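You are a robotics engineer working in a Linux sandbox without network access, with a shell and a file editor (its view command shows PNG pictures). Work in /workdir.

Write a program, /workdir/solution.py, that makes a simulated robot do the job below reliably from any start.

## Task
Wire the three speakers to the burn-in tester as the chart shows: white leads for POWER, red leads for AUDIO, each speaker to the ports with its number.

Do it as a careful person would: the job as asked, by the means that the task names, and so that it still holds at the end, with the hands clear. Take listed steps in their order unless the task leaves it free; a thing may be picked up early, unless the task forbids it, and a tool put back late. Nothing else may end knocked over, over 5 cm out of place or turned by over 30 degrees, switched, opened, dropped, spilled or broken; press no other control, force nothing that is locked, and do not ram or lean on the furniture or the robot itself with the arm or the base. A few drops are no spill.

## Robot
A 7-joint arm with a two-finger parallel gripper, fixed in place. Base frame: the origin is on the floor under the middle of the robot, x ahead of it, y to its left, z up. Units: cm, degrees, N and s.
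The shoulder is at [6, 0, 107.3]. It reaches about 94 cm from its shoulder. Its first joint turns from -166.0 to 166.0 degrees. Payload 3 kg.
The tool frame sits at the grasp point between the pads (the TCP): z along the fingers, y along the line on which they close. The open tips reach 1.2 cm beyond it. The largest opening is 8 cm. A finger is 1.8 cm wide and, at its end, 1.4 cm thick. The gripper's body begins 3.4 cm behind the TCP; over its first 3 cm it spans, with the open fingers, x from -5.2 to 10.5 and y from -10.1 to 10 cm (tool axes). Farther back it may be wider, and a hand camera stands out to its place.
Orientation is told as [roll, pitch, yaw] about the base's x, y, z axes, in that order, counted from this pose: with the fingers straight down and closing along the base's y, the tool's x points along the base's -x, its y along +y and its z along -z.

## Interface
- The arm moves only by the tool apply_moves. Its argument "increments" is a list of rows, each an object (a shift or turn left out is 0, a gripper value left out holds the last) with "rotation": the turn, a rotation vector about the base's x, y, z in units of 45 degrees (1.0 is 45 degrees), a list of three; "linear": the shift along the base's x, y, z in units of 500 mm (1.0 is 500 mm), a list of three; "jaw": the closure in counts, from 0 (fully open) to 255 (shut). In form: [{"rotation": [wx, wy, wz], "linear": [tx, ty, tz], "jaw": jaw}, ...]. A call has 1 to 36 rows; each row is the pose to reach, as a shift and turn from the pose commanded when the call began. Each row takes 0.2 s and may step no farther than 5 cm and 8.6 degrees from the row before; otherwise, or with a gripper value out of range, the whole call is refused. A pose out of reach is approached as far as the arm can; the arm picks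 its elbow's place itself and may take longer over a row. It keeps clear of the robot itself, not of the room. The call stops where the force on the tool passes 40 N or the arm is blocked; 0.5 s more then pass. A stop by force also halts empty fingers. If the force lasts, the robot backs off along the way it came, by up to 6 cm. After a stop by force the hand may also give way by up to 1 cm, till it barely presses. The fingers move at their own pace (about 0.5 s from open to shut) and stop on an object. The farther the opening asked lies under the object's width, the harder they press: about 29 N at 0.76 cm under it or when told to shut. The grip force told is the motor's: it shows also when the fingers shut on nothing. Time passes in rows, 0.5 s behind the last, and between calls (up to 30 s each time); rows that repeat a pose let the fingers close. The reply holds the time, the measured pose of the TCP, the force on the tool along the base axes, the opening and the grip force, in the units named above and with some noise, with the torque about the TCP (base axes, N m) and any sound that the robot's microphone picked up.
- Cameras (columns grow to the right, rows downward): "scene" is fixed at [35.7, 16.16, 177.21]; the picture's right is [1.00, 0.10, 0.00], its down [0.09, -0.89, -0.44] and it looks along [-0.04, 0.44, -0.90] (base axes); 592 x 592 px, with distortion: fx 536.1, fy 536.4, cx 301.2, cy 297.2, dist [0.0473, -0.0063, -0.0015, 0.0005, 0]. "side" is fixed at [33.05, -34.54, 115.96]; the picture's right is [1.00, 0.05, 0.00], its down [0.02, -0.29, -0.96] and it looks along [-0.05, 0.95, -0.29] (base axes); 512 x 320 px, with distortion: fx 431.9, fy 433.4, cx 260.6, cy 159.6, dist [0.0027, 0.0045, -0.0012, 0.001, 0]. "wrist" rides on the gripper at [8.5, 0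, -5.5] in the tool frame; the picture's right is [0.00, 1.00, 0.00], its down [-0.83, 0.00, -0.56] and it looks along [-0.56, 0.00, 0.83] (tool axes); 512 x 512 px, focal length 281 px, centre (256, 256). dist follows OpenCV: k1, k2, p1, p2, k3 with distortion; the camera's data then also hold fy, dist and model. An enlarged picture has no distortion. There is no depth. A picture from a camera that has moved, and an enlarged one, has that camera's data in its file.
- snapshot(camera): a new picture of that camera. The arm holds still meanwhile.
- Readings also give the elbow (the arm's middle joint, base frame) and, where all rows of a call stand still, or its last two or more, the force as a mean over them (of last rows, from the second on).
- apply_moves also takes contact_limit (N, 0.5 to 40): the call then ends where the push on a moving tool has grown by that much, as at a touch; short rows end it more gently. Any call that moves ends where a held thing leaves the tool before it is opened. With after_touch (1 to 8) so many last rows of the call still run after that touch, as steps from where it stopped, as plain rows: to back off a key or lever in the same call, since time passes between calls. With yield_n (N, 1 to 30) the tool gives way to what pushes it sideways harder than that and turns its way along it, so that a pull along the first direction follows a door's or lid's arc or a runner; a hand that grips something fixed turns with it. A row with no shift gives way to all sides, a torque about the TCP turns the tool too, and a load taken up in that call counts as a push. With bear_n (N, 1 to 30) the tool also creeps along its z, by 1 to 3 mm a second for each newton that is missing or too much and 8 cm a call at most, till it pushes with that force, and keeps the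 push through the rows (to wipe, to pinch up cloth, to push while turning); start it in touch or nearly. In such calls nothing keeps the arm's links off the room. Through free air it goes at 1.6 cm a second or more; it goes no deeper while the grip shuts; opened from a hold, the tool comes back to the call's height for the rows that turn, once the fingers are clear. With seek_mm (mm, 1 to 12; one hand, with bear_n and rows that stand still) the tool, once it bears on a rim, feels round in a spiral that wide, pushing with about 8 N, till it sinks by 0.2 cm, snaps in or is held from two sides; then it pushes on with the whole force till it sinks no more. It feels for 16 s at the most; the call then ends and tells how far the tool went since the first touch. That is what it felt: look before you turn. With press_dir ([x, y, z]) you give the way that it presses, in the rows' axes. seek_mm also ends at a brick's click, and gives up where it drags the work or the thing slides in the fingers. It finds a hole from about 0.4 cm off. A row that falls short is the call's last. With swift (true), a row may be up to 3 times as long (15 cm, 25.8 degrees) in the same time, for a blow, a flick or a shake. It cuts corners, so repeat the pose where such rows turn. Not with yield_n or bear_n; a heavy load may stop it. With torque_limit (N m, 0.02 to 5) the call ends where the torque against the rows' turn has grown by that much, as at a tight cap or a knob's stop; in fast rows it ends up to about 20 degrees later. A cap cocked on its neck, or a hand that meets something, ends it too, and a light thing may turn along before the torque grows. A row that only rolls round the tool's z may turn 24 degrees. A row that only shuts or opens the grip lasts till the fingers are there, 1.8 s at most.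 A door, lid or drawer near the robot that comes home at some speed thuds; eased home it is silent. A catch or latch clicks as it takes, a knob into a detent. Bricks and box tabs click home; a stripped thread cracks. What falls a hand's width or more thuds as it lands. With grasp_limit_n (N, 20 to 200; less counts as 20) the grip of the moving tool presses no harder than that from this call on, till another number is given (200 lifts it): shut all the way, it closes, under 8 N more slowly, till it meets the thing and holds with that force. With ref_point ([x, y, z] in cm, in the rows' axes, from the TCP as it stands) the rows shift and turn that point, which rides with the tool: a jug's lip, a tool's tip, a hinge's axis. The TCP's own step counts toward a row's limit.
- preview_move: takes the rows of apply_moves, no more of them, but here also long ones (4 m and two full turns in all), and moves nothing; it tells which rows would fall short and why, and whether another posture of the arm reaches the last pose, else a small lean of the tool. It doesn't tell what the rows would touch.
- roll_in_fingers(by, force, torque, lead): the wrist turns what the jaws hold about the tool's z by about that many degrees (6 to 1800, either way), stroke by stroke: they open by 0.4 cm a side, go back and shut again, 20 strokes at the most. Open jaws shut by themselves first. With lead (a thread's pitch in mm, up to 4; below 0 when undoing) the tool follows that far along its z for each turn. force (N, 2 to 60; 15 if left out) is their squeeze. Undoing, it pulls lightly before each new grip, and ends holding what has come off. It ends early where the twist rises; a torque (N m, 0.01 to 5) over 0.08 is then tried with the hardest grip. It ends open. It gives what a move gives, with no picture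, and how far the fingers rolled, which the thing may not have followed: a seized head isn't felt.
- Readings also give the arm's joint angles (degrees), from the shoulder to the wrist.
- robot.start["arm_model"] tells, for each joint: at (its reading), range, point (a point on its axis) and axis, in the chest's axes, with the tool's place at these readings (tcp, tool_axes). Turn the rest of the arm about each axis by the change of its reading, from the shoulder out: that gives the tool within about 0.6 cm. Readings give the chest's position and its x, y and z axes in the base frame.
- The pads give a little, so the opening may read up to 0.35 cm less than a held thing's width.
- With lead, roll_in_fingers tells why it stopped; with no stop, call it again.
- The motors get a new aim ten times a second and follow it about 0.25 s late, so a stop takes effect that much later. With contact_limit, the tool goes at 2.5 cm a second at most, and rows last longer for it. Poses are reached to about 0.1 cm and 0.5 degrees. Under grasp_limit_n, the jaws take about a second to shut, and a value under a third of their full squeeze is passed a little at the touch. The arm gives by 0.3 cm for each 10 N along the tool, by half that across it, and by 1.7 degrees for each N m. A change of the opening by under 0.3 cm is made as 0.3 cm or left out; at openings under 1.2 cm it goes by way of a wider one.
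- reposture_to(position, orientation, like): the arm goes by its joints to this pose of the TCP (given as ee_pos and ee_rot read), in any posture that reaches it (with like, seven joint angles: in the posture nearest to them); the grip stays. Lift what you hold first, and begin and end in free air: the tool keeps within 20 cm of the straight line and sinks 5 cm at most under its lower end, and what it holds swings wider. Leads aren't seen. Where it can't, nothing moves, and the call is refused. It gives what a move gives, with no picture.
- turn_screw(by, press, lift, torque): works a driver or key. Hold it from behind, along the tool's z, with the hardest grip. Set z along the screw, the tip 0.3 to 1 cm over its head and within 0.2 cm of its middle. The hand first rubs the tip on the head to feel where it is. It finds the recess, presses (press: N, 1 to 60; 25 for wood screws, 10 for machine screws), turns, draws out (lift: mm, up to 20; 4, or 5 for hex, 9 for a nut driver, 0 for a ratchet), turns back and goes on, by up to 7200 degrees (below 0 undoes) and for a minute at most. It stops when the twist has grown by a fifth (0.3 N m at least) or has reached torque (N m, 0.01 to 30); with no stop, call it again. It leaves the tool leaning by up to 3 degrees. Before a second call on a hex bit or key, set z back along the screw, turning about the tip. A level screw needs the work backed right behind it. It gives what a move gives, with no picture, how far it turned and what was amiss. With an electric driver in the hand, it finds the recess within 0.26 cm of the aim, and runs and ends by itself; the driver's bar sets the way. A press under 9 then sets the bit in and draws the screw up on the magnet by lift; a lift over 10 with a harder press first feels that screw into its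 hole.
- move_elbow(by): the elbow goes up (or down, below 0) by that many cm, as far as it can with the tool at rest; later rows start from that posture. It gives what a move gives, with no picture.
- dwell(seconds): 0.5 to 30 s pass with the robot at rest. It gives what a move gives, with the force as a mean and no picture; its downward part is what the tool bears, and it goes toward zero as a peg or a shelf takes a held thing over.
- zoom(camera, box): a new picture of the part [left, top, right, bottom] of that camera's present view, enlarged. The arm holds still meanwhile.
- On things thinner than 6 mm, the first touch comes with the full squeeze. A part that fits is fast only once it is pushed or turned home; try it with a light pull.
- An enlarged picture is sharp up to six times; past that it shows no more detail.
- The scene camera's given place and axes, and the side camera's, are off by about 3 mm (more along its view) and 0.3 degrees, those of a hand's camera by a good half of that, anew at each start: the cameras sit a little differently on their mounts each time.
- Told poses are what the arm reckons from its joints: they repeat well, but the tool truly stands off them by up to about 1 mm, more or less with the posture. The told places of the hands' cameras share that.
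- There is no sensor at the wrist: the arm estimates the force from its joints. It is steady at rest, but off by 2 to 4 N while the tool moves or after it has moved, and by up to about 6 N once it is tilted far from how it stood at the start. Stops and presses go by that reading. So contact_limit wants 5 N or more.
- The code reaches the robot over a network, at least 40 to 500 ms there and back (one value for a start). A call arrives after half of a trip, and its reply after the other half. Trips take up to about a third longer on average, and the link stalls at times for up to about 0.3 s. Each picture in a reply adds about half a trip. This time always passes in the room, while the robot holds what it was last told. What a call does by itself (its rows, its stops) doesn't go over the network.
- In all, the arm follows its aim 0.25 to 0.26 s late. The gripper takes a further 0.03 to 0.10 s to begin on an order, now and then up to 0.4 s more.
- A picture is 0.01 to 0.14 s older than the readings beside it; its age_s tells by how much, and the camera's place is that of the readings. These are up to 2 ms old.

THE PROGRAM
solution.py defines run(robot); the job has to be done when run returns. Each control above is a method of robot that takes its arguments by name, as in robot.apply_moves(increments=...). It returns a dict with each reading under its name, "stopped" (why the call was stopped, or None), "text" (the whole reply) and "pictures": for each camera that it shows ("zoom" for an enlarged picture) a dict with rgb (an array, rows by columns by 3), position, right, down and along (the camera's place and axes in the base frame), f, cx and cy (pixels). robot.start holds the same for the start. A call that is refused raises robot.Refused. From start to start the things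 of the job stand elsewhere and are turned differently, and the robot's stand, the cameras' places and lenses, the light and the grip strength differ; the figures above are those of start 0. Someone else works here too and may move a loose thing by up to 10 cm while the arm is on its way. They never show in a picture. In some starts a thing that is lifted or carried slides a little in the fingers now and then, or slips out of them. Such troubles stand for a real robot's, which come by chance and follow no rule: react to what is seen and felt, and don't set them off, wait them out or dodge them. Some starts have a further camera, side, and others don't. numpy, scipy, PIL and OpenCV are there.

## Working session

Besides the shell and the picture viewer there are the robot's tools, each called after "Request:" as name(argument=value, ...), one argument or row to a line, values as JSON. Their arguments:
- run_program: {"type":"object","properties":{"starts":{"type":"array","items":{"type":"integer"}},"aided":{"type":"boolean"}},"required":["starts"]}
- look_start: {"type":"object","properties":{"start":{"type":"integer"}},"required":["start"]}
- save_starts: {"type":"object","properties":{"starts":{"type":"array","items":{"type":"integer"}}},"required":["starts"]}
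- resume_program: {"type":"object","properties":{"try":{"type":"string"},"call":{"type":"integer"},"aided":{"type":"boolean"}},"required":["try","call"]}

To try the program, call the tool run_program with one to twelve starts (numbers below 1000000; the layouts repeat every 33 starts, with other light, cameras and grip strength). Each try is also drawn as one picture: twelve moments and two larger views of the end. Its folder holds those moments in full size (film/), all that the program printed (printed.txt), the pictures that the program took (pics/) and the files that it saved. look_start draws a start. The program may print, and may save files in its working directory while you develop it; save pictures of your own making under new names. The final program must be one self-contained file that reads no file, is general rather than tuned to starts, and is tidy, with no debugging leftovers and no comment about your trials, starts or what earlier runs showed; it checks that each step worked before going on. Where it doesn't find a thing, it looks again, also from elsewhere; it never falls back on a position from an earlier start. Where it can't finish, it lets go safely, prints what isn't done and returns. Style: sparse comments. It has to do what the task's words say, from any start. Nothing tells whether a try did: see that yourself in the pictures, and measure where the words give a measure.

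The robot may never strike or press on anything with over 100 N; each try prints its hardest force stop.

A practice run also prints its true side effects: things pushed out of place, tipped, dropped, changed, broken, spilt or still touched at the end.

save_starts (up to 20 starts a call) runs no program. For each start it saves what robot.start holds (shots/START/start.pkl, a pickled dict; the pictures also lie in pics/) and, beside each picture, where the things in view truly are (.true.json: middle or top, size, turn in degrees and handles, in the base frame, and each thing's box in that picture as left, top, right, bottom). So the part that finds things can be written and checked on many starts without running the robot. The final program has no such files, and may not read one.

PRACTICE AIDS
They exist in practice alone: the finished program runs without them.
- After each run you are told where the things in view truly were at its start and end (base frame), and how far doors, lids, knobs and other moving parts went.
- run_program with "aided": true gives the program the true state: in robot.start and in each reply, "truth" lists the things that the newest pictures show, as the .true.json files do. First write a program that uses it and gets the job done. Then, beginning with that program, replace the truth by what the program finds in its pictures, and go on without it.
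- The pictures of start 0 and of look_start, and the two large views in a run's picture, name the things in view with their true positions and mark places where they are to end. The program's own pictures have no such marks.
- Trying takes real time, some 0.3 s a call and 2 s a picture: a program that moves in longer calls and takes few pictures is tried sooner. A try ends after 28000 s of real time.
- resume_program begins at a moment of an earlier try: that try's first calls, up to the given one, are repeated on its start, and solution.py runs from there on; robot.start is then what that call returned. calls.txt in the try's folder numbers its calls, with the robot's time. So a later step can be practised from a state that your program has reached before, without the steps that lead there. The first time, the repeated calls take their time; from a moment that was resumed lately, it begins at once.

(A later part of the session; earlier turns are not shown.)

View /workdir/v/a.png

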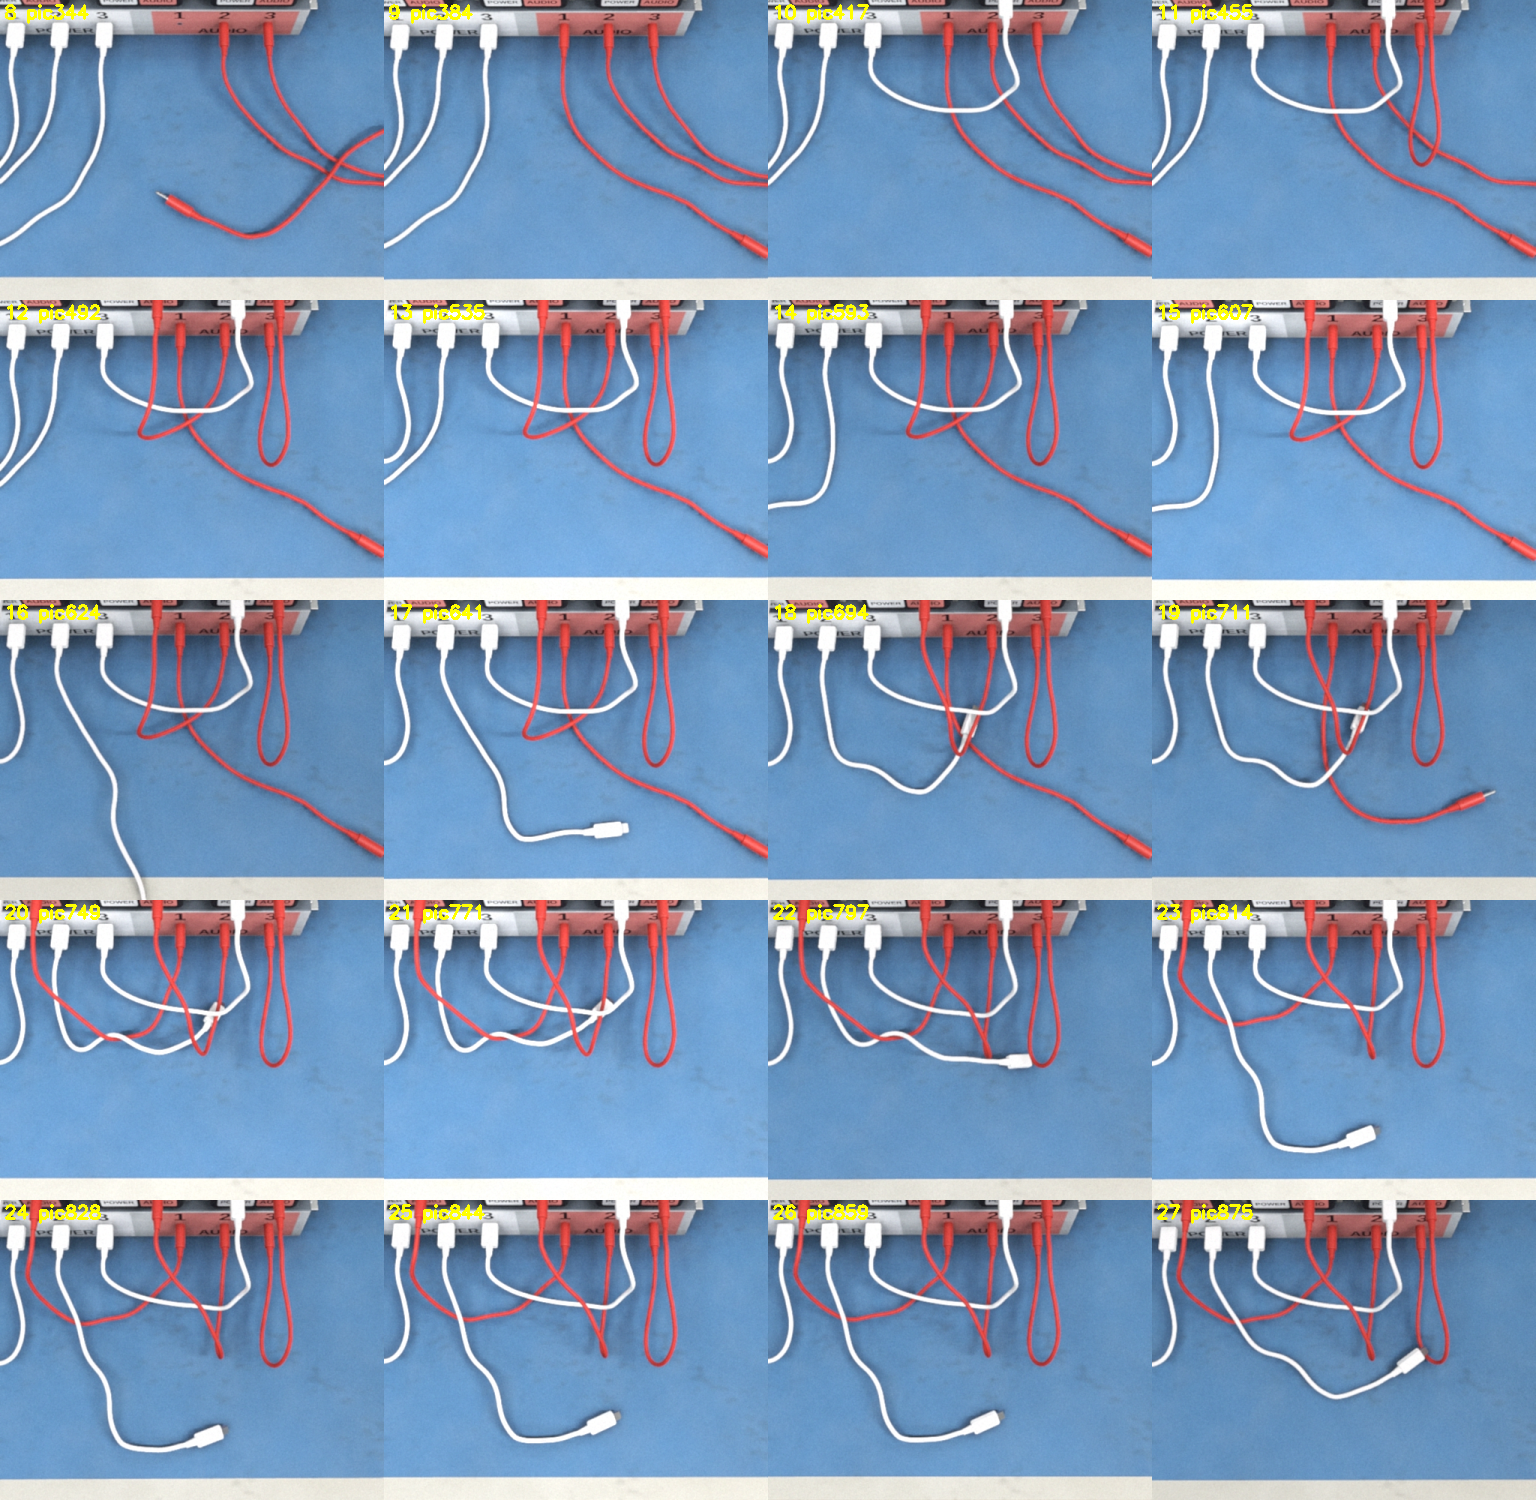

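```bash
cd /workdir && ls && wc -l src/*.py && cat src/60_work.py
```

```text
base.py
build.sh
cross.pkl
dbg.py
dev.py
dv.py
e1.py
e10.py
e11.py
e12.py
e13.py
e14.py
e15.py
e16.py
e2.py
e20.py
e21.py
e22.py
e3.py
e4.py
e5.py
e6.py
e7.py
e8.py
e9.py
ed.py
exp.py
final.py
frames.pkl
keep_015.py
keep_final1.py
kin.py
lay.py
lg.py
lg.sh
lgs.sh
m1.py
m2.py
m3.py
m4.py
mkres.py
mont.py
ov.py
p1.py
p2.py
p3.py
p4.py
p5.py
pf.sh
pics
pp.py
pq.py
red.pkl
res.py
runs
shots
solution.py
src
start0
sv.py
sv2.py
sv3.py
t1.py
t10.py
t11.py
t12.py
t13.py
t14.py
t15.py
t16.py
t17.py
t18.py
t19.py
t2.py
t20.py
t21.py
t22.py
t23.py
t24.py
t25.py
t26.py
t27.py
t28.py
t29.py
t3.py
t30.py
t31.py
t32.py
t33.py
t4.py
t5.py
t6.py
t7.py
t8.py
t9.py
v
w32.pkl
x1.py
x2.py
x3.py
x4.py
x5.py
x6.py
x7.py
  128 src/10_arm.py
  223 src/20_view.py
   77 src/30_tester.py
  325 src/40_leads.py
  361 src/50_plan.py
  532 src/60_work.py
 1646 total


# ---------------------------------------------------------------- the work

def note(*a):
    pass


class Wiring:
    ROUNDS = 80

    def __init__(self, robot):
        self.robot, self.arm = robot, Arm(robot)
        self.done = {"tester": set(), "speaker": set()}
        self.failures, self.last_seen, self.tidied, self.ends = [], {}, 0, []
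        self.survey = self.room = self.mat_edge = self.on_top = None
        self.gaping, self.mended = [], []
        self.aims, self.on_edge, self.twisted, self.twists = [], [], None, itertools.cycle((0, 0, 60, 0, 0, -60))

    @property
    def side(self):
        """The speakers' plugs would be in the hand's way, so the tester comes first."""
        return "speaker" if len(self.done["tester"]) == 6 or self.done["speaker"] else "tester"

    def travel(self, stops):
        _, posture = self.arm.best_posture(stops)
        if posture is None:
            raise Trouble("a pose is out of reach")
        self.arm.begin(stops, posture)

    def sightings(self):
        """Pictures in which to look for the tester: those of the start, then new ones with the arm swung round."""
        pictures = self.robot.start["pictures"]
        yield from (View(pictures[camera]) for camera in ("scene", "wrist", "side") if camera in pictures)
        ahead = heading_of(self.arm.p)
        for heading in ahead + vec(0, 40, -40, 80, -80, 120, -120):
            try:
                self.travel([(raised(40 * direction(heading), self.arm.kin.shoulder[2] + 18), hand(heading, 0))])
            except Trouble:
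                continue
            yield self.arm.photo()
            yield View(self.robot.snapshot(camera="scene")["pictures"]["scene"])

    def find_tester(self):
        arm = self.arm
        for view in self.sightings():
            found = find_buttons(view, arm.kin.shoulder[2] - 18)
            if found:
                arm.shift_frame(*found)
                over_the_mat = [(vec(0, -20, 38), hand(0, 0))]
                try:
                    self.travel(over_the_mat)
                except Trouble:
                    arm.round_the_mast()
                    self.travel(over_the_mat)
                closer = find_buttons(arm.photo(), BUTTONS[2])
                note('found', *found, closer and closer[0], closer and closer[1])
                if closer:
                    return arm.shift_frame(*closer)
                arm.shift_frame(-arm.origin @ arm.axes, -found[1])
        raise Trouble("the tester was not found")

    def calibrate_camera(self):
        """Finds how the hand camera sits from the finger pads, against a new background if they do not show well."""
        arm = self.arm
        for y, z in ((-26, 11), (-22, 14), (-18, 17), (-22, 22)):
            arm.go((vec(0, y, z), hand(0, 0)), gap=8.1)
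            sights = [(arm.zoom_pixel((256 + 146 * side, 370), 5), side, arm.width) for side in (-1, 1)]
            arm.grip(0)
            shut = arm.zoom_pixel((256, 370), 5)
            shift, turned, miss = fit_mount(sights + [(shut, side, arm.width) for side in (-1, 1)])
            note('mount', shift, miss)
            if miss < 10:
                arm.mount_shift, arm.mount_turn = shift, turned
                return
        raise Trouble("the finger pads do not show in the hand camera")

    def calibrate(self):
        """Sets the working frame exactly on the tester's ports."""
        arm = self.arm
        looks = [(vec(x, -10, 10.5), hand(0, 22)) for x in (-10, 0, 10)]
        away = vec(10, -12, HIGH_ABOVE), hand(0, 10)
        self.travel([(vec(0, -24, HIGH_ABOVE), hand(0, 0)), (vec(0, -26, 11), hand(0, 0)), *looks, away])
        self.calibrate_camera()
        views = []
        for p, r in looks:
            arm.go((p, r), gap=8.1)
            views.append(arm.zoom(vec(p[0], 0, 7.5), 2.1))
        arm.go(away)
        arm.shift_frame(*fit_tester(views))
        note('calibrated', arm.mount_shift)

    def look_around(self):
        arm = self.arm
        self.travel([(vec(5, -17, 48), hand(0, -12))])
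        views = [arm.zoom(vec(x, -12, 0), 2.6) for x in (-25, 35, 5)]
        self.survey = Map(views, (-42, 50), (-29, 10), 0.08, self.mat_edge)
        self.mat_edge = self.survey.mat_edge
        plugged = [port_place(side, i) for side in self.done for i in self.done[side]]
        self.room, self.ends = Room(self.survey, plugged), []
        for colour, group in GROUPS.items():
            waiting, loose = self.waiting(colour), len(set(group) - self.done["tester"])
            if loose or waiting:
                self.ends += find_ends(self.survey, colour, waiting, loose, plugged, self.last_seen)
        self.last_seen = {e.port: e.plug for e in self.ends if e.port is not None and e.sure}
        note('survey', self.survey, self.ends, views)
        self.find_layers()

    def waiting(self, colour):
        return sorted(set(GROUPS[colour]) & self.done["tester"] - self.done["speaker"])

    def find_layers(self):
        """Finds out which lead lies on top where two cross; between two from the tester, the outermost crossing counts."""
        leads = [e for i, e in enumerate(self.ends) if not any(e.same_lead(other) for other in self.ends[:i])]
        for a, b in itertools.combinations(leads, 2):
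            for at in crossings(a.line, b.line)[:None if None in (a.port, b.port) else 1]:
                if a.colour == b.colour:
                    view = self.arm.zoom(raised(at, 0.45), 6)
                    darker = (dimming(view, a, b, at) - dimming(view, b, a, at)) / (0.04 if a.colour == "red" else 0.015)
                    note('crossing', view, at, darker, [a.line, b.line])
                else:
                    darker = 2 * np.subtract(*(self.survey.read(self.survey.ink[e.colour], at[None])[0] for e in (b, a)))
                for own, other, sign in ((a, b, 1), (b, a, -1)):
                    for end in filter(own.same_lead, self.ends):
                        end.over.append((other, ramp(sign * darker, -1, 1)))

    def check_ports(self):
        """Strikes off the ports that show an empty hole; tells whether there were any."""
        self.travel([(vec(0, -24, HIGH_ABOVE), hand(0, 15))])
        count = sum(map(len, self.done.values()))
        for side, index in [(side, index) for side in self.done for index in self.done[side]]:
            port = port_place(side, index)
            view = self.arm.zoom(port, 6)
            score = find_hole(view, plug_kind(side, index), port, 0.3)[1]
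            note('port', view, side, index, score)
            if score > 0.8:
                self.done[side].discard(index)
        return sum(map(len, self.done.values())) < count

    def job_for(self, end):
        if self.side == "speaker":
            index = min(self.waiting(end.colour)) if end.port is None else end.port
        else:
            index = next(i for i in GROUPS[end.colour] if i not in self.done["tester"])
        return Job(end, self.side, index, port_place(self.side, index))

    def heads(self):
        """The ends that are to be plugged in at this stage, and those not told apart yet."""
        if self.side == "speaker":
            return [e for e in self.ends if not e.loose and self.waiting(e.colour)]
        return [e for e in self.ends if e.port is None and not (e.sure and e.plug.kind == "slim" and e.mate)
                and set(GROUPS[e.colour]) - self.done["tester"]]

    def choose_job(self):
        """The best job, the ends of leads that had better be shifted first, and those that it would shut in."""
        heads, rated, easy = self.heads(), [], []
        for end in (e for e in heads if e.sure and (self.side, e.plug.kind) != ("tester", "slim")):
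            job, plug = self.job_for(end), end.plug
            crowd = crowding(self.survey, end, self.ends, self.side)
            tried = self.tries_at(plug.at)
            strain = job.plan(self.arm, self.room, plug) if plug.at[1] > self.mat_edge[1] - 0.8 else np.inf
            if self.side == "tester":
                course = cKDTree(laid_course(job.index))
                buried = [e for e in heads if not end.same_lead(e) and course.query(e.line)[0].min() < 1]
                harm = sum(1.5 if e.colour == "red" else 3 for e in buried)
            else:
                buried, harm = heads, abs(port_place("tester", end.port)[0]) / 4
            if self.on_top and plug.same_as(self.on_top, 8, 60):
                buried, harm = [], -10
            note('job', plug.kind, plug.at, round(plug.heading), job.index, round(crowd, 2), round(strain, 1), round(harm, 1), round(end.burden(), 1))
            if strain < TOO_AWKWARD:
                easy.append(end)
                if crowd < 0.25 and tried < 2:
                    rated.append((0.3 * strain + 40 * crowd + 6 * tried + harm + end.burden(), job, buried))
        hard = [e for e in heads if not any(map(e.same_lead, easy))]
        cornered = [e for e in hard if e.loose and ((abs(e.line[:, 0]) < 20) & (e.line[:, 1] > -6)).mean() > 0.5]
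        if not rated:
            return None, heads, cornered
        _, job, buried = min(rated, key=lambda t: t[0])
        covering = [e for e in heads for other, surely in job.end.over if e.same_lead(other) and surely > (0.6 if e.loose else 0.3)]
        return job, covering + [e for e in buried if (e.sure or not e.plug) and e not in covering and e in hard], cornered

    def planner(self, end, goodness):
        ports = [] if end.loose else [end.port] if end.sure or not end.plug else self.waiting(end.colour)
        planner = ShiftPlanner(self.arm, self.room, self.survey, goodness, self.ends, end, ports)
        for plug in [e.plug for e in self.on_edge if e.port in ports][-4:]:
            planner.shun(plug, 14, 20)
        for aim in self.aims:
            planner.shun(aim, 4, 4)
        if end.plug:
            planner.shun(end.plug, 12, 4)
        return planner

    def choose_shift(self, awkward, worth):
        goodness, options = Goodness(self.arm, self.room, self.survey, self.side), []
        stuck = cKDTree([e.plug.at for e in awkward if e.plug] + [(99, 99)])
        in_the_way = [e for e in self.ends if not e.loose and e not in awkward and stuck.query(e.line[:24])[0].min() < 2.5]
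        lost = {e.colour for e in awkward if not e.plug}  # a plug out of sight leaves all of its colour in doubt
        for end in awkward + in_the_way:
            toll = end.burden() + 6 * (end in in_the_way) + 8 * (end.plug is not None and end.colour in lost)
            options += self.planner(end, goodness).options(self.failures, toll)
        return self.best_shift(options, worth, awkward)

    def best_shift(self, options, worth, to_be_taken=()):
        best, sequels = None, {}
        for shift in sorted(options, key=lambda s: s.cost)[:300]:
            if shift.cost > (best.cost - 1 if best else worth):
                break
            if self.room.blocks(shift.stops) or shift.twist and self.room.brushes_loops(shift.stops[-3:]):
                continue
            if shift.end in to_be_taken:
                key = shift.end.colour, *shift.outcome.at, shift.outcome.heading
                if key not in sequels:
                    sequels[key] = self.job_for(shift.end).plan(self.arm, self.room, shift.outcome)
                shift.cost += 0.1 * sequels[key] if sequels[key] < TOO_AWKWARD else 15
            if best is None or shift.cost < best.cost:
                strain, shift.posture = self.arm.best_posture(shift.stops)
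                shift.cost += 0.15 * strain
                if strain < TOO_AWKWARD and shift.cost < (best.cost if best else worth + 4):
                    best = shift
        return best

    def touch_down(self, p, r, clear):
        """Lowers the open fingers until they all but touch the mat."""
        arm = self.arm
        arm.go((p + 1.5 * Z, r))
        for _ in range(2):
            arm.line(p - 0.3 * Z, r, step=0.15, rest=0, contact_limit=6)
            if arm.p[2] < p[2] + clear:
                arm.line(raised(p[:2], arm.p[2] + (0.04 if arm.stopped else 0.2)), r)
                return
        raise Trouble("the fingers came down on something")

    def look_closely(self, seen):
        view = self.arm.zoom(raised(seen.at, 0.4), 2.6)
        close = Map([view], seen.at[0] + vec(-5, 5), seen.at[1] + vec(-5, 5), 0.04, self.mat_edge)
        plugs = [plug for plug in close.plugs([seen.kind] + ["on edge"] * (seen.kind != "red")) if plug.same_as(seen, 1.2, 20)]
        note('close', view, close, seen, plugs)
        if not plugs:
            raise Trouble("the plug is no longer where it was seen")
        plug = Plug(seen.kind, plugs[0].at, plugs[0].heading)
        return plug if plugs[0].kind == "on edge" else Plug(plug.kind, plug.point(front_edge(view, plug) + 0.05), plug.heading)

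    def take(self, job):
        arm, kind = self.arm, job.end.plug.kind
        stops = job.stops(job.end.plug)
        arm.begin(stops, job.posture)
        arm.go(stops[1], gap=WIDTH[kind] + 1.0)
        stops = job.stops(self.look_closely(job.end.plug))
        self.touch_down(*stops[2], 0.25)
        arm.grip(0)
        note('gripped', kind, arm.p, arm.width)
        self.check_flat(job.end)
        if not -0.13 < arm.width - GRIPPED[kind] < 0.15:
            raise Trouble("the fingers did not close on the plug")
        self.last_seen.pop(job.end.port, None)
        tied = [e for e in self.ends if e.port is not None and e is not job.end]
        near = any(np.linalg.norm(e.line - job.end.plug.at, axis=1).min() < 3 for e in tied)
        under = any(other in tied and surely > 0.3 for other, surely in job.end.over)
        note('carry', near, under)
        arm.go(*stops[3:], **({"contact_limit": 14} if near or under else {}))
        if arm.width < GRIPPED[kind] - 0.2:
            raise Trouble("the plug slipped out")

    def push(self, touch, level, limit):
        """Pushes along the port in small steps; tells whether the plug snapped home, is blocked on the rim, or is part way in."""
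        arm, rest, sent, outcome = self.arm, self.arm.force.copy(), self.arm.p.copy(), "part way"
        met, load, after_snap = None, np.zeros(3), 0
        for _ in range(33):
            step = 0.15 * Y + (touch - arm.p) * vec(0.5, 0, 0.5) * (arm.p[1] < touch[1])
            if load[1] < -10:
                step += load * vec(0.01, 0, 0.015)
            if met is not None and arm.p[1] > met + 0.2 and level > arm.p[2] + 0.05:
                step += min(level - arm.p[2], 0.12) * Z
            sent += step
            arm.line(arm.p + step, arm.r)
            load = arm.force - rest
            met = arm.p[1] if met is None and load[1] < -2.5 else met
            note('push', arm.p - touch, load, arm.width, "snap" in arm.reply["text"], arm.stopped)
            if outcome == "home" or "snap" in arm.reply["text"]:
                outcome, after_snap = "home", after_snap + 1  # it snaps a millimetre short of the end
            elif load[1] < -15 and arm.p[1] < met + 0.09 and arm.p[1] < touch[1] + 1:
                outcome = "blocked"
            if outcome == "blocked" or after_snap > 3 or arm.stopped or load[1] < -33 or arm.p[1] > limit:
                break
        if not arm.stopped:
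            arm.line(arm.p + (arm.p - sent), arm.r)
        return outcome

    def push_from_behind(self, hole, kind, limit):
        """A stiff plug slides in the fingers, so they take it by the neck and push on its shoulders."""
        arm, r = self.arm, self.arm.r
        arm.grip(WIDTH[kind] + 0.5)
        behind = hole - (BODY + 0.6 * TIP[kind]) * Y - r @ vec(-0.9, 0, 1.2) - 0.25 * Z
        arm.go((vec(hole[0], behind[1], arm.p[2]), r), (behind, r))
        arm.grip(0)
        note('regrip', arm.zoom_pixel((256, 352), 4), arm.width)
        return self.push(behind - 1.5 * Y, behind[2] + 0.12, limit) if arm.holding else "lost"

    def plug_in(self, job):
        arm, kind = self.arm, job.end.plug.kind
        r, limit = hand(0, PLUG_IN_LEAN[job.side]), -2.1 if job.side == "tester" else -1.6
        lean, back = PICK[job.side]
        view = arm.zoom_pixel((256, 352), 6)
        note('held', view, kind, job.side)
        rise = tip_rise(view, arm.p, arm.r, kind, job.side)
        tip = r @ hand(0, lean).T @ vec(0, back + TIP[kind], THICK[kind] / 2 - tip_height(lean) + rise)
        arm.go((job.port + vec(0, -5.5, -0.3), r))
        view = arm.zoom(job.port, 5)
        hole, score = find_hole(view, kind, job.port, 0.3)
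        note('hole', view, hole - job.port, score)
        if score < 0.7:
            hole = job.port
        for aside, off in ((0, 0), (0, 0.16), (0, -0.17), (0.17, 0), (-0.17, 0), (0, 0.32), (0, -0.34)):
            touch = hole - tip + vec(aside, 0, (off + 0.03) * (-1 if kind == "slim" else 1))
            arm.go((vec(arm.p[0], min(arm.p[1], touch[1] - 0.6), arm.p[2]), r), (touch - 0.6 * Y, r))
            arm.line(touch - 0.15 * Y, r)
            outcome = self.push(touch, (hole - tip)[2] + rise - 0.08, limit)
            if outcome != "blocked":
                break
            note('retry')
        if outcome == "part way":
            outcome = self.push_from_behind(hole, kind, limit)
        note('pushed', kind, job.side, job.index, outcome)
        if outcome != "home":
            arm.go((arm.p - 3.5 * Y, r))
            raise Trouble("the plug did not snap in")
        self.done[job.side].add(job.index)
        self.leave_port(kind)

    def leave_port(self, kind):
        arm = self.arm
        arm.grip(WIDTH[kind] + 0.8)
        (x, y, z), r = arm.p, arm.r
        arm.go((vec(x, y - 0.6, z + 2), r), (vec(x, -6, z + 8), r), (vec(x, -10, HIGH_ABOVE), r))

    def mend(self):
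        """Looks down on the speakers' plugs and presses home one that a tug has drawn part way out; tells whether it did."""
        arm, ports = self.arm, [port_place("speaker", i) for i in range(6)]
        before, above = (vec(0, -15, 30), hand(0, 0)), (vec(0, -1, 29), hand(0, 0))
        self.travel([before, above])
        arm.go(above)
        shades = [gap_shade(arm.zoom(port, 6), plug_kind("speaker", i), port) for i, port in enumerate(ports)]
        note('shades', vec(*shades))
        self.gaping = [i for i in range(6) if shades[i] < 0.42]
        arm.go(before)
        for index in self.gaping:
            if self.mended.count(index) < 2:
                self.mended.append(index)
                self.reseat(plug_kind("speaker", index), ports[index], 7 + 3.5 * self.mended.count(index))
                return True
        return False

    def reseat(self, kind, port, resistance):
        """A drooping plug jams, so it is lifted under the push until it resists with this force."""
        arm, p, r = self.arm, port - 2.4 * Y, hand(0, PLUG_IN_LEAN["speaker"])
        stops = [(vec(p[0], -10, HIGH_ABOVE), r), (p + vec(0, -1, 5), r), (p, r)]
        self.travel(stops)
        arm.go(*stops[1:], gap=3.6, contact_limit=10)
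        arm.grip(0)
        rest, load, lifting = arm.force.copy(), np.zeros(3), True
        for _ in range(30):
            if not arm.holding or arm.stopped or load[1] < -22 or arm.p[1] > -1.5:
                break
            lifting = lifting and load[2] > -resistance and arm.p[2] < p[2] + 1
            arm.line(arm.p + vec(0.01 * load[0], 0.15 * (load[1] > -12 or not lifting), 0.1 * (lifting and load[1] < -5)), r)
            load = arm.force - rest
            note('reseat', arm.p - p, load)
        arm.line(arm.p + load * vec(0.02, 0.02, 0.03), r)
        self.leave_port(kind)

    def put_back(self, job):
        """Carries a plug that did not go in to a free spot on the mat."""
        arm = self.arm
        course = 360.0 if job.side == "speaker" and job.end.plug.heading < 0 else 0.0
        hold = Hold(0, 0, vec(arm.p[0], -12.5), course, 0, PICK[job.side][0], 0)
        arm.go((vec(arm.p[0], min(arm.p[1], -6), arm.p[2]), arm.r), (vec(arm.p[0], -11, max(arm.p[2], 10)), arm.r))
        shifts = self.planner(job.end, Goodness(arm, self.room, self.survey, job.side)).layings(hold)
        for shift in shifts:
            stops = shift.stops[5:-2]
            if not self.room.blocks(stops) and arm.strain_from_here(stops) < TOO_AWKWARD:
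                note('put back', shift.outcome.at, shift.outcome.heading)
                self.on_top = shift.outcome
                return arm.go(*stops)

    def do_job(self, job):
        self.failures.append(job.end.plug.at)
        self.on_top = None
        self.take(job)
        try:
            self.plug_in(job)
        except Trouble:
            if self.arm.holding and job.index not in self.done[job.side]:
                self.put_back(job)
            raise
        self.failures, self.aims, self.tidied = [], [], 0

    def do_shift(self, shift):
        arm, stops = self.arm, shift.stops
        note('shift', shift.cost, dict(vars(shift.hold), twist=shift.twist), stops[-2][0], shift.outcome.at, shift.outcome.heading)
        self.failures.append(shift.hold.at)
        self.on_top, self.tidied = shift.outcome, self.tidied + 1
        arm.begin(stops, shift.posture)
        arm.go(stops[1], gap=shift.hold.gap)
        self.touch_down(*stops[2], 0.6)
        arm.grip(0)
        note('gripped', 'cable', arm.p, arm.width)
        if not arm.holding:
            raise Trouble("the fingers missed the lead")
        if shift.hold.link == 0 and not shift.twist:
            self.check_flat(shift.end)
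        self.aims.append(shift.outcome)
        arm.go(*stops[3:-1 if shift.twist else -2], **({"contact_limit": 7} if shift.tied else {}))
        if shift.twist:
            arm.grip(4)
            arm.go(stops[-1])
        self.let_go()

    def rake(self, end):
        """Draws a lead away from the tester's foot, if the fingers can get at it."""
        arm, line = self.arm, resample(end.line, 1.0)
        cost = [10 * max(at[1], -3.3) + 0.05 * abs(i - len(line) / 2) + 5 * self.tries_at(at) for i, at in enumerate(line)]
        for at in line[np.argsort(cost)]:
            stops = raking_stops(at)
            if at[1] < -7 or self.room.blocks([(p - 0.6 * Y, r) for p, r in stops]):
                continue
            strain, posture = arm.best_posture(stops)
            if strain < TOO_AWKWARD:
                note('rake', at, strain)
                self.failures.append(at)
                self.tidied += 1
                arm.begin(stops, posture)
                arm.go(stops[1], gap=0)
                self.touch_down(*stops[2], 1.0)
                arm.go(*stops[3:5], contact_limit=12)
                arm.go(stops[5])
                self.let_go()
                return True
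        return False

    def tries_at(self, at):
        return sum(np.linalg.norm(at - failure) < 2.5 for failure in self.failures)

    def check_flat(self, end):
        """A white plug that stands on its edge or on a corner tells by its width in the fingers."""
        width = self.arm.width
        if end.colour == "white" and (0.55 < width < 1 or end.port is not None and 1.25 < width < 1.45):
            self.twisted = self.arm.p[:2]
            raise Trouble("the plug does not lie flat")

    def untwist(self, end):
        """The waves in a cable stand its plug on edge in some courses, so it is laid another way."""
        self.on_edge.append(end)
        planner = self.planner(end, Goodness(self.arm, self.room, self.survey, self.side))
        for twist in itertools.islice(self.twists, 6):
            shift = self.best_shift(planner.untwistings(self.failures, twist), 90, [end] * (end in self.heads()))
            if shift:
                return shift

    def let_go(self):
        """Lays down what the fingers hold, and rises clear."""
        arm = self.arm
        lean = np.degrees(np.arccos(min(1, -arm.r[2, 2])))
        if arm.holding and arm.p[2] > tip_height(lean) + 0.6:
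            if arm.p[1] > -11 and arm.p[2] > 7:
                arm.line(vec(arm.p[0], -12, arm.p[2]))
            arm.line(raised(arm.p[:2], min(arm.p[2], 6)), contact_limit=15 if arm.p[2] < 9 else 40, rest=0)
            arm.line(raised(arm.p[:2], tip_height(lean) + 0.25), contact_limit=8, rest=0, step=0.4)
        arm.grip(max(arm.width, 1.0) + 0.8)
        if abs(arm.p[0]) < 18 and arm.p[1] > -5 and arm.p[2] > 2.5:
            arm.line(vec(arm.p[0], -6, arm.p[2] + 3))
        arm.line(raised(arm.p[:2], max(arm.p[2], HOVER)))
        arm.line(raised(nearer(arm.p), max(arm.p[2], HIGH_ABOVE)))

    def step(self):
        """Looks, and then plugs one end in or moves a lead to where it can be taken; False if there is no way on."""
        self.look_around()
        twisted, self.twisted = self.twisted, None
        for end in self.ends if twisted is not None else ():
            shift = end.plug and np.linalg.norm(end.plug.at - twisted) < 2 and self.untwist(end)
            if shift:
                self.do_shift(shift)
                return True
        job, awkward, cornered = self.choose_job()
        if job is None and any(e.plug is None for e in self.ends) and self.check_ports():
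            return True
        shift = None
        if cornered and (job is None or self.tidied < 4):
            shift = self.choose_shift(cornered, 20)
            if not shift and self.rake(cornered[0]):
                return True
        if not shift and awkward and (job is None or self.tidied < 2):
            shift = self.choose_shift(awkward, 10 + job.end.burden() if job else 90)
        if shift:
            self.do_shift(shift)
        elif job:
            self.do_job(job)
        return bool(job or shift)

    def work(self):
        self.find_tester()
        self.calibrate()
        idle = 0
        for _ in range(self.ROUNDS):
            try:
                if len(self.done["speaker"]) == 6 and not self.check_ports() and not self.mend():
                    break
                idle = 0 if len(self.done["speaker"]) == 6 or self.step() else idle + 1
                if idle == 2:
                    note('stuck')
                    break
            except (Trouble, self.robot.Refused) as trouble:
                note('trouble', str(trouble), self.arm.stopped)
                self.let_go()

    def report(self):
        missing = [f"the {'POWER' if i < 3 else 'AUDIO'} lead {i % 3 + 1} is not in the {side}"
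                   for side in self.done for i in range(6) if i not in self.done[side]]
        missing += [f"the {'POWER' if i < 3 else 'AUDIO'} plug of speaker {i % 3 + 1} may not be quite home" for i in self.gaping]
        print("Not done: " + "; ".join(missing) + "." if missing else "All six leads are plugged in at both ends.")


def run(robot):
    wiring = Wiring(robot)
    try:
        wiring.work()
    except Exception as error:
        print("Stopped:", error)
        if wiring.survey:
            with contextlib.suppress(robot.Refused):
                wiring.let_go()
    wiring.report()
```

```bash
cd /workdir && cat src/10_arm.py src/20_view.py
```

```text
"""Wires three speakers to the burn-in tester: white leads for POWER, red leads for AUDIO, number to number.

Each round surveys the mat with the hand camera and traces the leads. Then it plugs one end in, or moves a lead
to where its plug can be taken. The tester's six ports are filled first, and then the speakers'. Units: cm, degrees, N.
"""
import contextlib
import itertools

import cv2
import numpy as np
from scipy import ndimage
from scipy.optimize import least_squares
from scipy.spatial import cKDTree
from scipy.spatial.transform import Rotation

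X, Y, Z = np.eye(3)
DOWN = np.diag([-1.0, 1.0, -1.0])


class Trouble(Exception):
    """A step did not work."""


def vec(*a):
    return np.array(a, float)


def unit(a):
    return a / np.maximum(np.linalg.norm(a, axis=-1, keepdims=True), 1e-9)


def wrap(deg):
    return (deg + 180) % 360 - 180


def turn(axis, deg):
    """Rotation matrices about coordinate axis 0, 1 or 2."""
    a = np.radians(deg)
    m = np.zeros(np.shape(a) + (3, 3))
    i, j = (axis + 1) % 3, (axis + 2) % 3
    m[..., axis, axis] = 1
    m[..., i, i] = m[..., j, j] = np.cos(a)
    m[..., j, i] = np.sin(a)
    m[..., i, j] = -np.sin(a)
    return m


def rotvec(m):
    return Rotation.from_matrix(m).as_rotvec(degrees=True)


def rotmat(v):
    return Rotation.from_rotvec(v, degrees=True).as_matrix()


# ---------------------------------------------------------------- kinematics

class Kinematics:
    UPPER, FORE, HAND = vec(8.25, 0, 31.6), vec(-8.25, 0, 38.4), vec(-8.8, 0, 20.7)
    MAST = vec(-17, 18)  # the stand's mast, from the shoulder

    def __init__(self, start):
        model = start["arm_model"]
        self.shoulder = vec(*start["chest position"]) + model["point"][1]
        self.low, self.high = np.array(model["range"], float).T

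    def forward(self, q):
        """TCP, tool axes and Jacobian (cm and radians) for rows of joint angles."""
        r, p, points, axes = np.tile(np.eye(3), (len(q), 1, 1)), np.tile(self.shoulder, (len(q), 1)), [], []
        for i, link in enumerate((0 * X, 0 * X, self.UPPER, self.FORE, 0 * X, self.HAND, 0 * X)):
            points.append(p)
            axes.append(r[:, :, 2 - i % 2])
            r = r @ turn(2 - i % 2, q[:, i])
            p = p + r @ link
        axes = np.array(axes)
        return p, r, np.concatenate([np.cross(axes, p - np.array(points)), 20 * axes], 2).transpose(1, 2, 0)

    def postures(self, p, r, step=3.0):
        """All joint angles within the ranges that reach a pose, sampled along the last joint."""
        q7 = np.arange(self.low[6], self.high[6], step)
        r6 = r @ turn(2, -q7)
        d = np.einsum("nji,nj->ni", r6, p - r6 @ self.HAND - self.shoulder)
        a, b = np.linalg.norm(self.UPPER), np.linalg.norm(self.FORE)
        straight = np.arctan2(self.UPPER[0], self.UPPER[2]) - np.arctan2(self.FORE[0], self.FORE[2])
        found = []
        with np.errstate(invalid="ignore", divide="ignore"):
            q4 = np.degrees(straight + np.arccos(((d * d).sum(1) - a * a - b * b) / (2 * a * b)))
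            v = turn(1, -q4) @ self.UPPER + self.FORE
            for side in (1, -1):
                s5 = -d[:, 1] / v[:, 0]
                c5 = side * np.sqrt(1 - s5 * s5)
                q5 = np.degrees(np.arctan2(s5, c5))
                q6 = np.degrees(np.arctan2(v[:, 0] * c5, v[:, 2]) - np.arctan2(d[:, 0], d[:, 2]))
                q6 = wrap(q6 - 70) + 70
                r3 = r6 @ turn(1, -q6) @ turn(2, -q5) @ turn(1, -q4)
                for s in (1, -1):
                    q1 = np.arctan2(s * r3[:, 1, 2], s * r3[:, 0, 2])
                    q3 = np.arctan2(s * r3[:, 2, 1], -s * r3[:, 2, 0])
                    q2 = s * np.arccos(r3[:, 2, 2])
                    found.append(np.c_[np.degrees(np.c_[q1, q2, q3]), q4, q5, q6, q7])
            q = np.concatenate(found)
            return q[((q > self.low) & (q < self.high)).all(1)]

    def strain(self, q):
        """How awkward postures are: near a limit or a singularity, or with the elbow low, far back or by the mast."""
        room = np.minimum(q - self.low, self.high - q)
        x, y, z = (turn(2, q[:, 0]) @ turn(1, q[:, 1]) @ turn(2, q[:, 2]) @ self.UPPER).T
        agility = np.linalg.svd(self.forward(q)[2], compute_uv=False)[:, -1]
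        mast = np.hypot(x - self.MAST[0], y - self.MAST[1])
        return ((np.maximum(0, 20 - room) ** 2).sum(1) / 30 + (np.maximum(0, 14 - z) / 6) ** 2 + (32 - z) / 15
                + np.maximum(0, 15.5 - mast) ** 2 + (np.maximum(0, -x - 14) / 4) ** 2 + np.maximum(0, 4.5 - agility) ** 2)

    def worst_strain(self, q, path):
        """The arm follows a path with the least joint motion; this is the worst that it meets on the way."""
        worst = self.strain(q)
        for goal, goal_r in path:
            before, free = q, np.ones(q.shape, bool)
            for _ in range(4):
                p, r, jac = self.forward(q)
                miss = np.c_[goal - p, 20 * np.radians(rotvec(goal_r @ r.transpose(0, 2, 1)))]
                jac = jac * free[:, None]
                inverse = jac.transpose(0, 2, 1) @ np.linalg.inv(jac @ jac.transpose(0, 2, 1) + 0.05 * np.eye(6))
                q = q + np.clip(np.degrees((inverse @ miss[..., None])[..., 0]), -15, 15)
                free &= (q >= self.low) & (q <= self.high)
                q = np.clip(q, self.low, self.high)
            jerk = np.maximum(0, np.abs(q - before).max(1) - 15)
            worst = np.maximum(worst, self.strain(q) + jerk + 100 * (np.linalg.norm(miss, axis=1) > 0.6))
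        return worst


# ---------------------------------------------------------------- cameras

class View:
    """A picture with its camera: place p, and axes (right, down, along) as columns of r."""

    def __init__(self, data):
        self.rgb = data["rgb"]
        self.p = vec(*data["position"])
        u, _, v = np.linalg.svd(np.c_[data["right"], data["down"], data["along"]])
        self.r = u @ v
        self.f, self.c = data["f"], vec(data["cx"], data["cy"])
        self.lens = np.array([[self.f, 0, self.c[0]], [0, data.get("fy", self.f), self.c[1]], [0, 0, 1]])
        self.dist = np.array(data.get("dist", [0] * 5), float)

    def pixel(self, points):
        q = (np.asarray(points) - self.p) @ self.r
        return q[..., :2] / np.maximum(q[..., 2:], 1e-3) * self.f + self.c

    def ray(self, pixels):
        pixels = np.asarray(pixels, float)
        n = cv2.undistortPoints(pixels.reshape(-1, 1, 2), self.lens, self.dist).reshape(-1, 2)
        return (np.c_[n, np.ones(len(n))] @ self.r.T).reshape(pixels.shape[:-1] + (3,))

    def hit(self, pixels, axis, level):
        """Where the rays of pixels meet the plane on which a coordinate has this level."""
        ray = self.ray(pixels)
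        return self.p + ray * ((level - self.p[axis]) / ray[..., axis])[..., None]

    def shows(self, points, margin=0):
        uv = self.pixel(points)
        return ((uv > margin) & (uv < vec(*self.rgb.shape[1::-1]) - 1 - margin)).all(-1)

    def sample(self, points, image=None):
        uv = self.pixel(points).astype(np.float32)
        image = self.rgb if image is None else image
        return cv2.remap(image, uv[..., 0], uv[..., 1], cv2.INTER_LINEAR, borderMode=cv2.BORDER_REPLICATE)


def grid(origin, a, b, span_a, span_b, step):
    """Points of a plane, rows along b and columns along a."""
    s, t = (np.arange(lo, hi + step / 2, step) for lo, hi in (span_a, span_b))
    return origin + s[None, :, None] * a + t[:, None, None] * b


# ---------------------------------------------------------------- the arm

TOO_AWKWARD = 30.0


def hand(heading, lean):
    """Tool axes with the camera behind the fingers, which lean forward along the heading."""
    return turn(2, 90 + heading) @ turn(1, -lean) @ DOWN


def between(p0, r0, p1, r1, step=4.5, swing=8.0):
    w = rotvec(r1 @ r0.T)
    n = max(1, int(np.ceil(max(np.linalg.norm(p1 - p0) / step, np.linalg.norm(w) / swing))))
    return [(p0 + (p1 - p0) * k / n, rotmat(w * k / n) @ r0) for k in range(1, n + 1)]


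def route(stops):
    return [pose for a, b in zip(stops, stops[1:]) for pose in between(*a, *b)]


class Arm:
    """The robot, with all poses in a working frame that can be set."""

    def __init__(self, robot):
        self.robot, self.kin = robot, Kinematics(robot.start)
        self.origin, self.axes = np.zeros(3), np.eye(3)
        self.mount_shift, self.mount_turn = np.zeros(3), np.eye(3)
        self.read(robot.start)
        self.wrist = View(robot.start["pictures"]["wrist"])

    def read(self, reply):
        self.reply = reply
        self.p = (vec(*reply["ee_pos"]) - self.origin) @ self.axes
        self.r = self.axes.T @ Rotation.from_euler("xyz", reply["ee_rot"], degrees=True).as_matrix() @ DOWN
        self.q, self.width = vec(*reply["joint angles"]), reply["grip_width"]
        self.force = vec(*reply["force"]) @ self.axes
        self.stopped = reply["stopped"]
        self.holding = reply["grasp_force"] > 5 and self.width > 0.08

    def shift_frame(self, origin, yaw):
        self.origin, self.axes = self.origin + self.axes @ origin, self.axes @ turn(2, yaw)
        self.read(self.reply)

    def in_base(self, p, r):
        return self.origin + self.axes @ p, self.axes @ r

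    def rows(self, path, gap=None):
        rows = [{"linear": list(self.axes @ (p - self.p) / 50),
                 "rotation": list(self.axes @ rotvec(r @ self.r.T) / 45)} for p, r in path]
        for row in rows if gap is not None else ():
            row["jaw"] = int(np.clip(round(255 * (1 - gap / 8.1)), 0, 255))
        return rows

    def run(self, path, gap=None, **options):
        self.read(self.robot.apply_moves(increments=self.rows(path, gap), **options))
        if self.stopped and 'passed its limit' in self.stopped: note('FORCE', self.p, self.width, self.force, self.stopped[:70])

    def line(self, p, r=None, gap=None, step=4.5, rest=1, **options):
        path = between(self.p, self.r, p, self.r if r is None else r, step)
        self.run(path + path[-1:] * rest, gap, **options)

    def go(self, *stops, gap=None, **options):
        """Moves through free air, and makes sure of getting there."""
        path = route([(self.p, self.r), *stops])
        while path:
            start, part, path = (self.p, self.r), path[:34], path[34:]
            self.run(between(*start, *part[0])[:-1] + part + part[-1:] * (not path), gap, **options)
            if self.stopped or np.linalg.norm(self.p - part[-1][0]) > 1 or np.linalg.norm(rotvec(self.r @ part[-1][1].T)) > 3:
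                raise Trouble("the arm did not get where it was sent")

    def best_posture(self, stops):
        """Strain and joint angles of the posture to begin these stops in."""
        q = self.kin.postures(*self.in_base(*stops[0]))
        if not len(q):
            return np.inf, None
        far = np.abs(q - self.q).max(1) / 80
        order = np.argsort(self.kin.strain(q) + far)[:60]
        strain = self.kin.worst_strain(q[order], [self.in_base(*pose) for pose in route(stops)])
        best = (strain + far[order]).argmin()
        return strain[best], q[order[best]]

    def strain_from_here(self, stops):
        return self.kin.worst_strain(self.q[None], [self.in_base(*pose) for pose in route([(self.p, self.r), *stops])])[0]

    def grip(self, gap):
        self.line(self.p, gap=gap)

    def repose(self, p, r, like):
        p, r = self.in_base(p, r)
        angles = Rotation.from_matrix(r @ DOWN).as_euler("xyz", degrees=True)
        try:
            self.read(self.robot.reposture_to(position=list(p), orientation=list(angles), like=list(like)))
        except self.robot.Refused:
            note('refused', self.q, like)
            return False
        if self.stopped:
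            raise Trouble("the arm was stopped on its way")
        return True

    def pose_at(self, q):
        p, r, _ = self.kin.forward(q[None])
        return (p[0] - self.origin) @ self.axes, self.axes.T @ r[0]

    def round_the_mast(self):
        """For an arm that starts behind the mast: leans away from it and passes it with the forearm upright."""
        self.line(self.p + vec(-10, -2, 0) @ self.axes)
        for goal in ((130, -30, 45, 110, 0, 80), (130, -30, 45, 25, 0, 40), (130, -30, -60, 25, 0, 40), (110, -30, -60, 110, 0, 80)):
            goal = vec(*goal, 60)
            for q in np.linspace(self.q, goal, int(np.abs(goal - self.q).max() / 25) + 2)[1:]:
                self.repose(*self.pose_at(q), q)
                note('round', q, self.q)

    def begin(self, stops, posture):
        """Goes to the first of these stops, in a posture from which the others can be reached."""
        if self.repose(*stops[0], posture):
            return
        for part in (0.5, 0.3, 0.7):
            q = self.q + part * (posture - self.q)
            p, r = self.pose_at(q)
            if self.repose(vec(p[0], min(p[1], -12), max(p[2], 32)), r, q) and self.repose(*stops[0], posture):
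                return
        self.go(stops[0])
        if not self.repose(*stops[0], posture) and self.strain_from_here(stops) > TOO_AWKWARD:
            raise Trouble("the arm found no posture for the move")

    def view(self, data):
        view = View(data)
        view.p = (view.p + view.r @ self.mount_shift - self.origin) @ self.axes
        view.r = self.axes.T @ view.r @ self.mount_turn
        return view

    def photo(self):
        return self.view(self.robot.snapshot(camera="wrist")["pictures"]["wrist"])

    def zoom_pixel(self, centre, times):
        size = self.wrist.rgb.shape[0]
        half = int(size / times / 2)
        x, y = (int(v) for v in np.clip(centre, half, size - half))
        return self.view(self.robot.zoom(camera="wrist", box=[x - half, y - half, x + half, y + half])["pictures"]["zoom"])

    def zoom(self, point, times):
        q = ((point - self.p) @ self.r - EYE[0]) @ EYE[1]
        return self.zoom_pixel(q[:2] / q[2] * self.wrist.f + self.wrist.c, times)


PAD_CORNER = vec(1.04, 0.81, -0.76)
EYE = vec(8.5, 0, -5.55), np.c_[Y, -0.827 * X - 0.5622 * Z, -0.5622 * X + 0.827 * Z]


def pad_corner(view, side):
    """Pixel of the pointed outer corner of a dark finger pad."""
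    value = cv2.GaussianBlur(view.rgb.max(2).astype(np.float32), (0, 0), 1)
    level = np.percentile(value, 10)
    for _ in range(2):
        _, labels, stats, _ = cv2.connectedComponentsWithStats((value < 1.45 * level + 8).astype(np.uint8))
        pad = labels == 1 + stats[1:, 4].argmax()
        level = np.percentile(value[pad], 65)
    rows, cols = np.nonzero(pad[150:400])
    if not len(rows):
        return np.zeros(2)
    tip = cols * side >= (cols * side).max() - 1
    return vec((cols * side).max() * side, 150 + rows[tip].mean())


def fit_mount(sights):
    """Shift and turn of the hand camera off its told place, from pad corners at known openings; and the worst miss."""
    seen = [pad_corner(view, side) for view, side, _ in sights]

    def misses(x):
        out = []
        for (view, side, width), pixel in zip(sights, seen):
            corner = PAD_CORNER * vec(1, side, 1) + side * width / 2 * Y
            q = ((corner - EYE[0]) @ EYE[1] - x[:3]) @ turn(2, x[3])
            out += list(q[:2] / q[2] * view.f + view.c - pixel)
        return out
    fit = least_squares(misses, np.zeros(4))
    return fit.x[:3], turn(2, fit.x[3]), np.abs(fit.fun).max()
```

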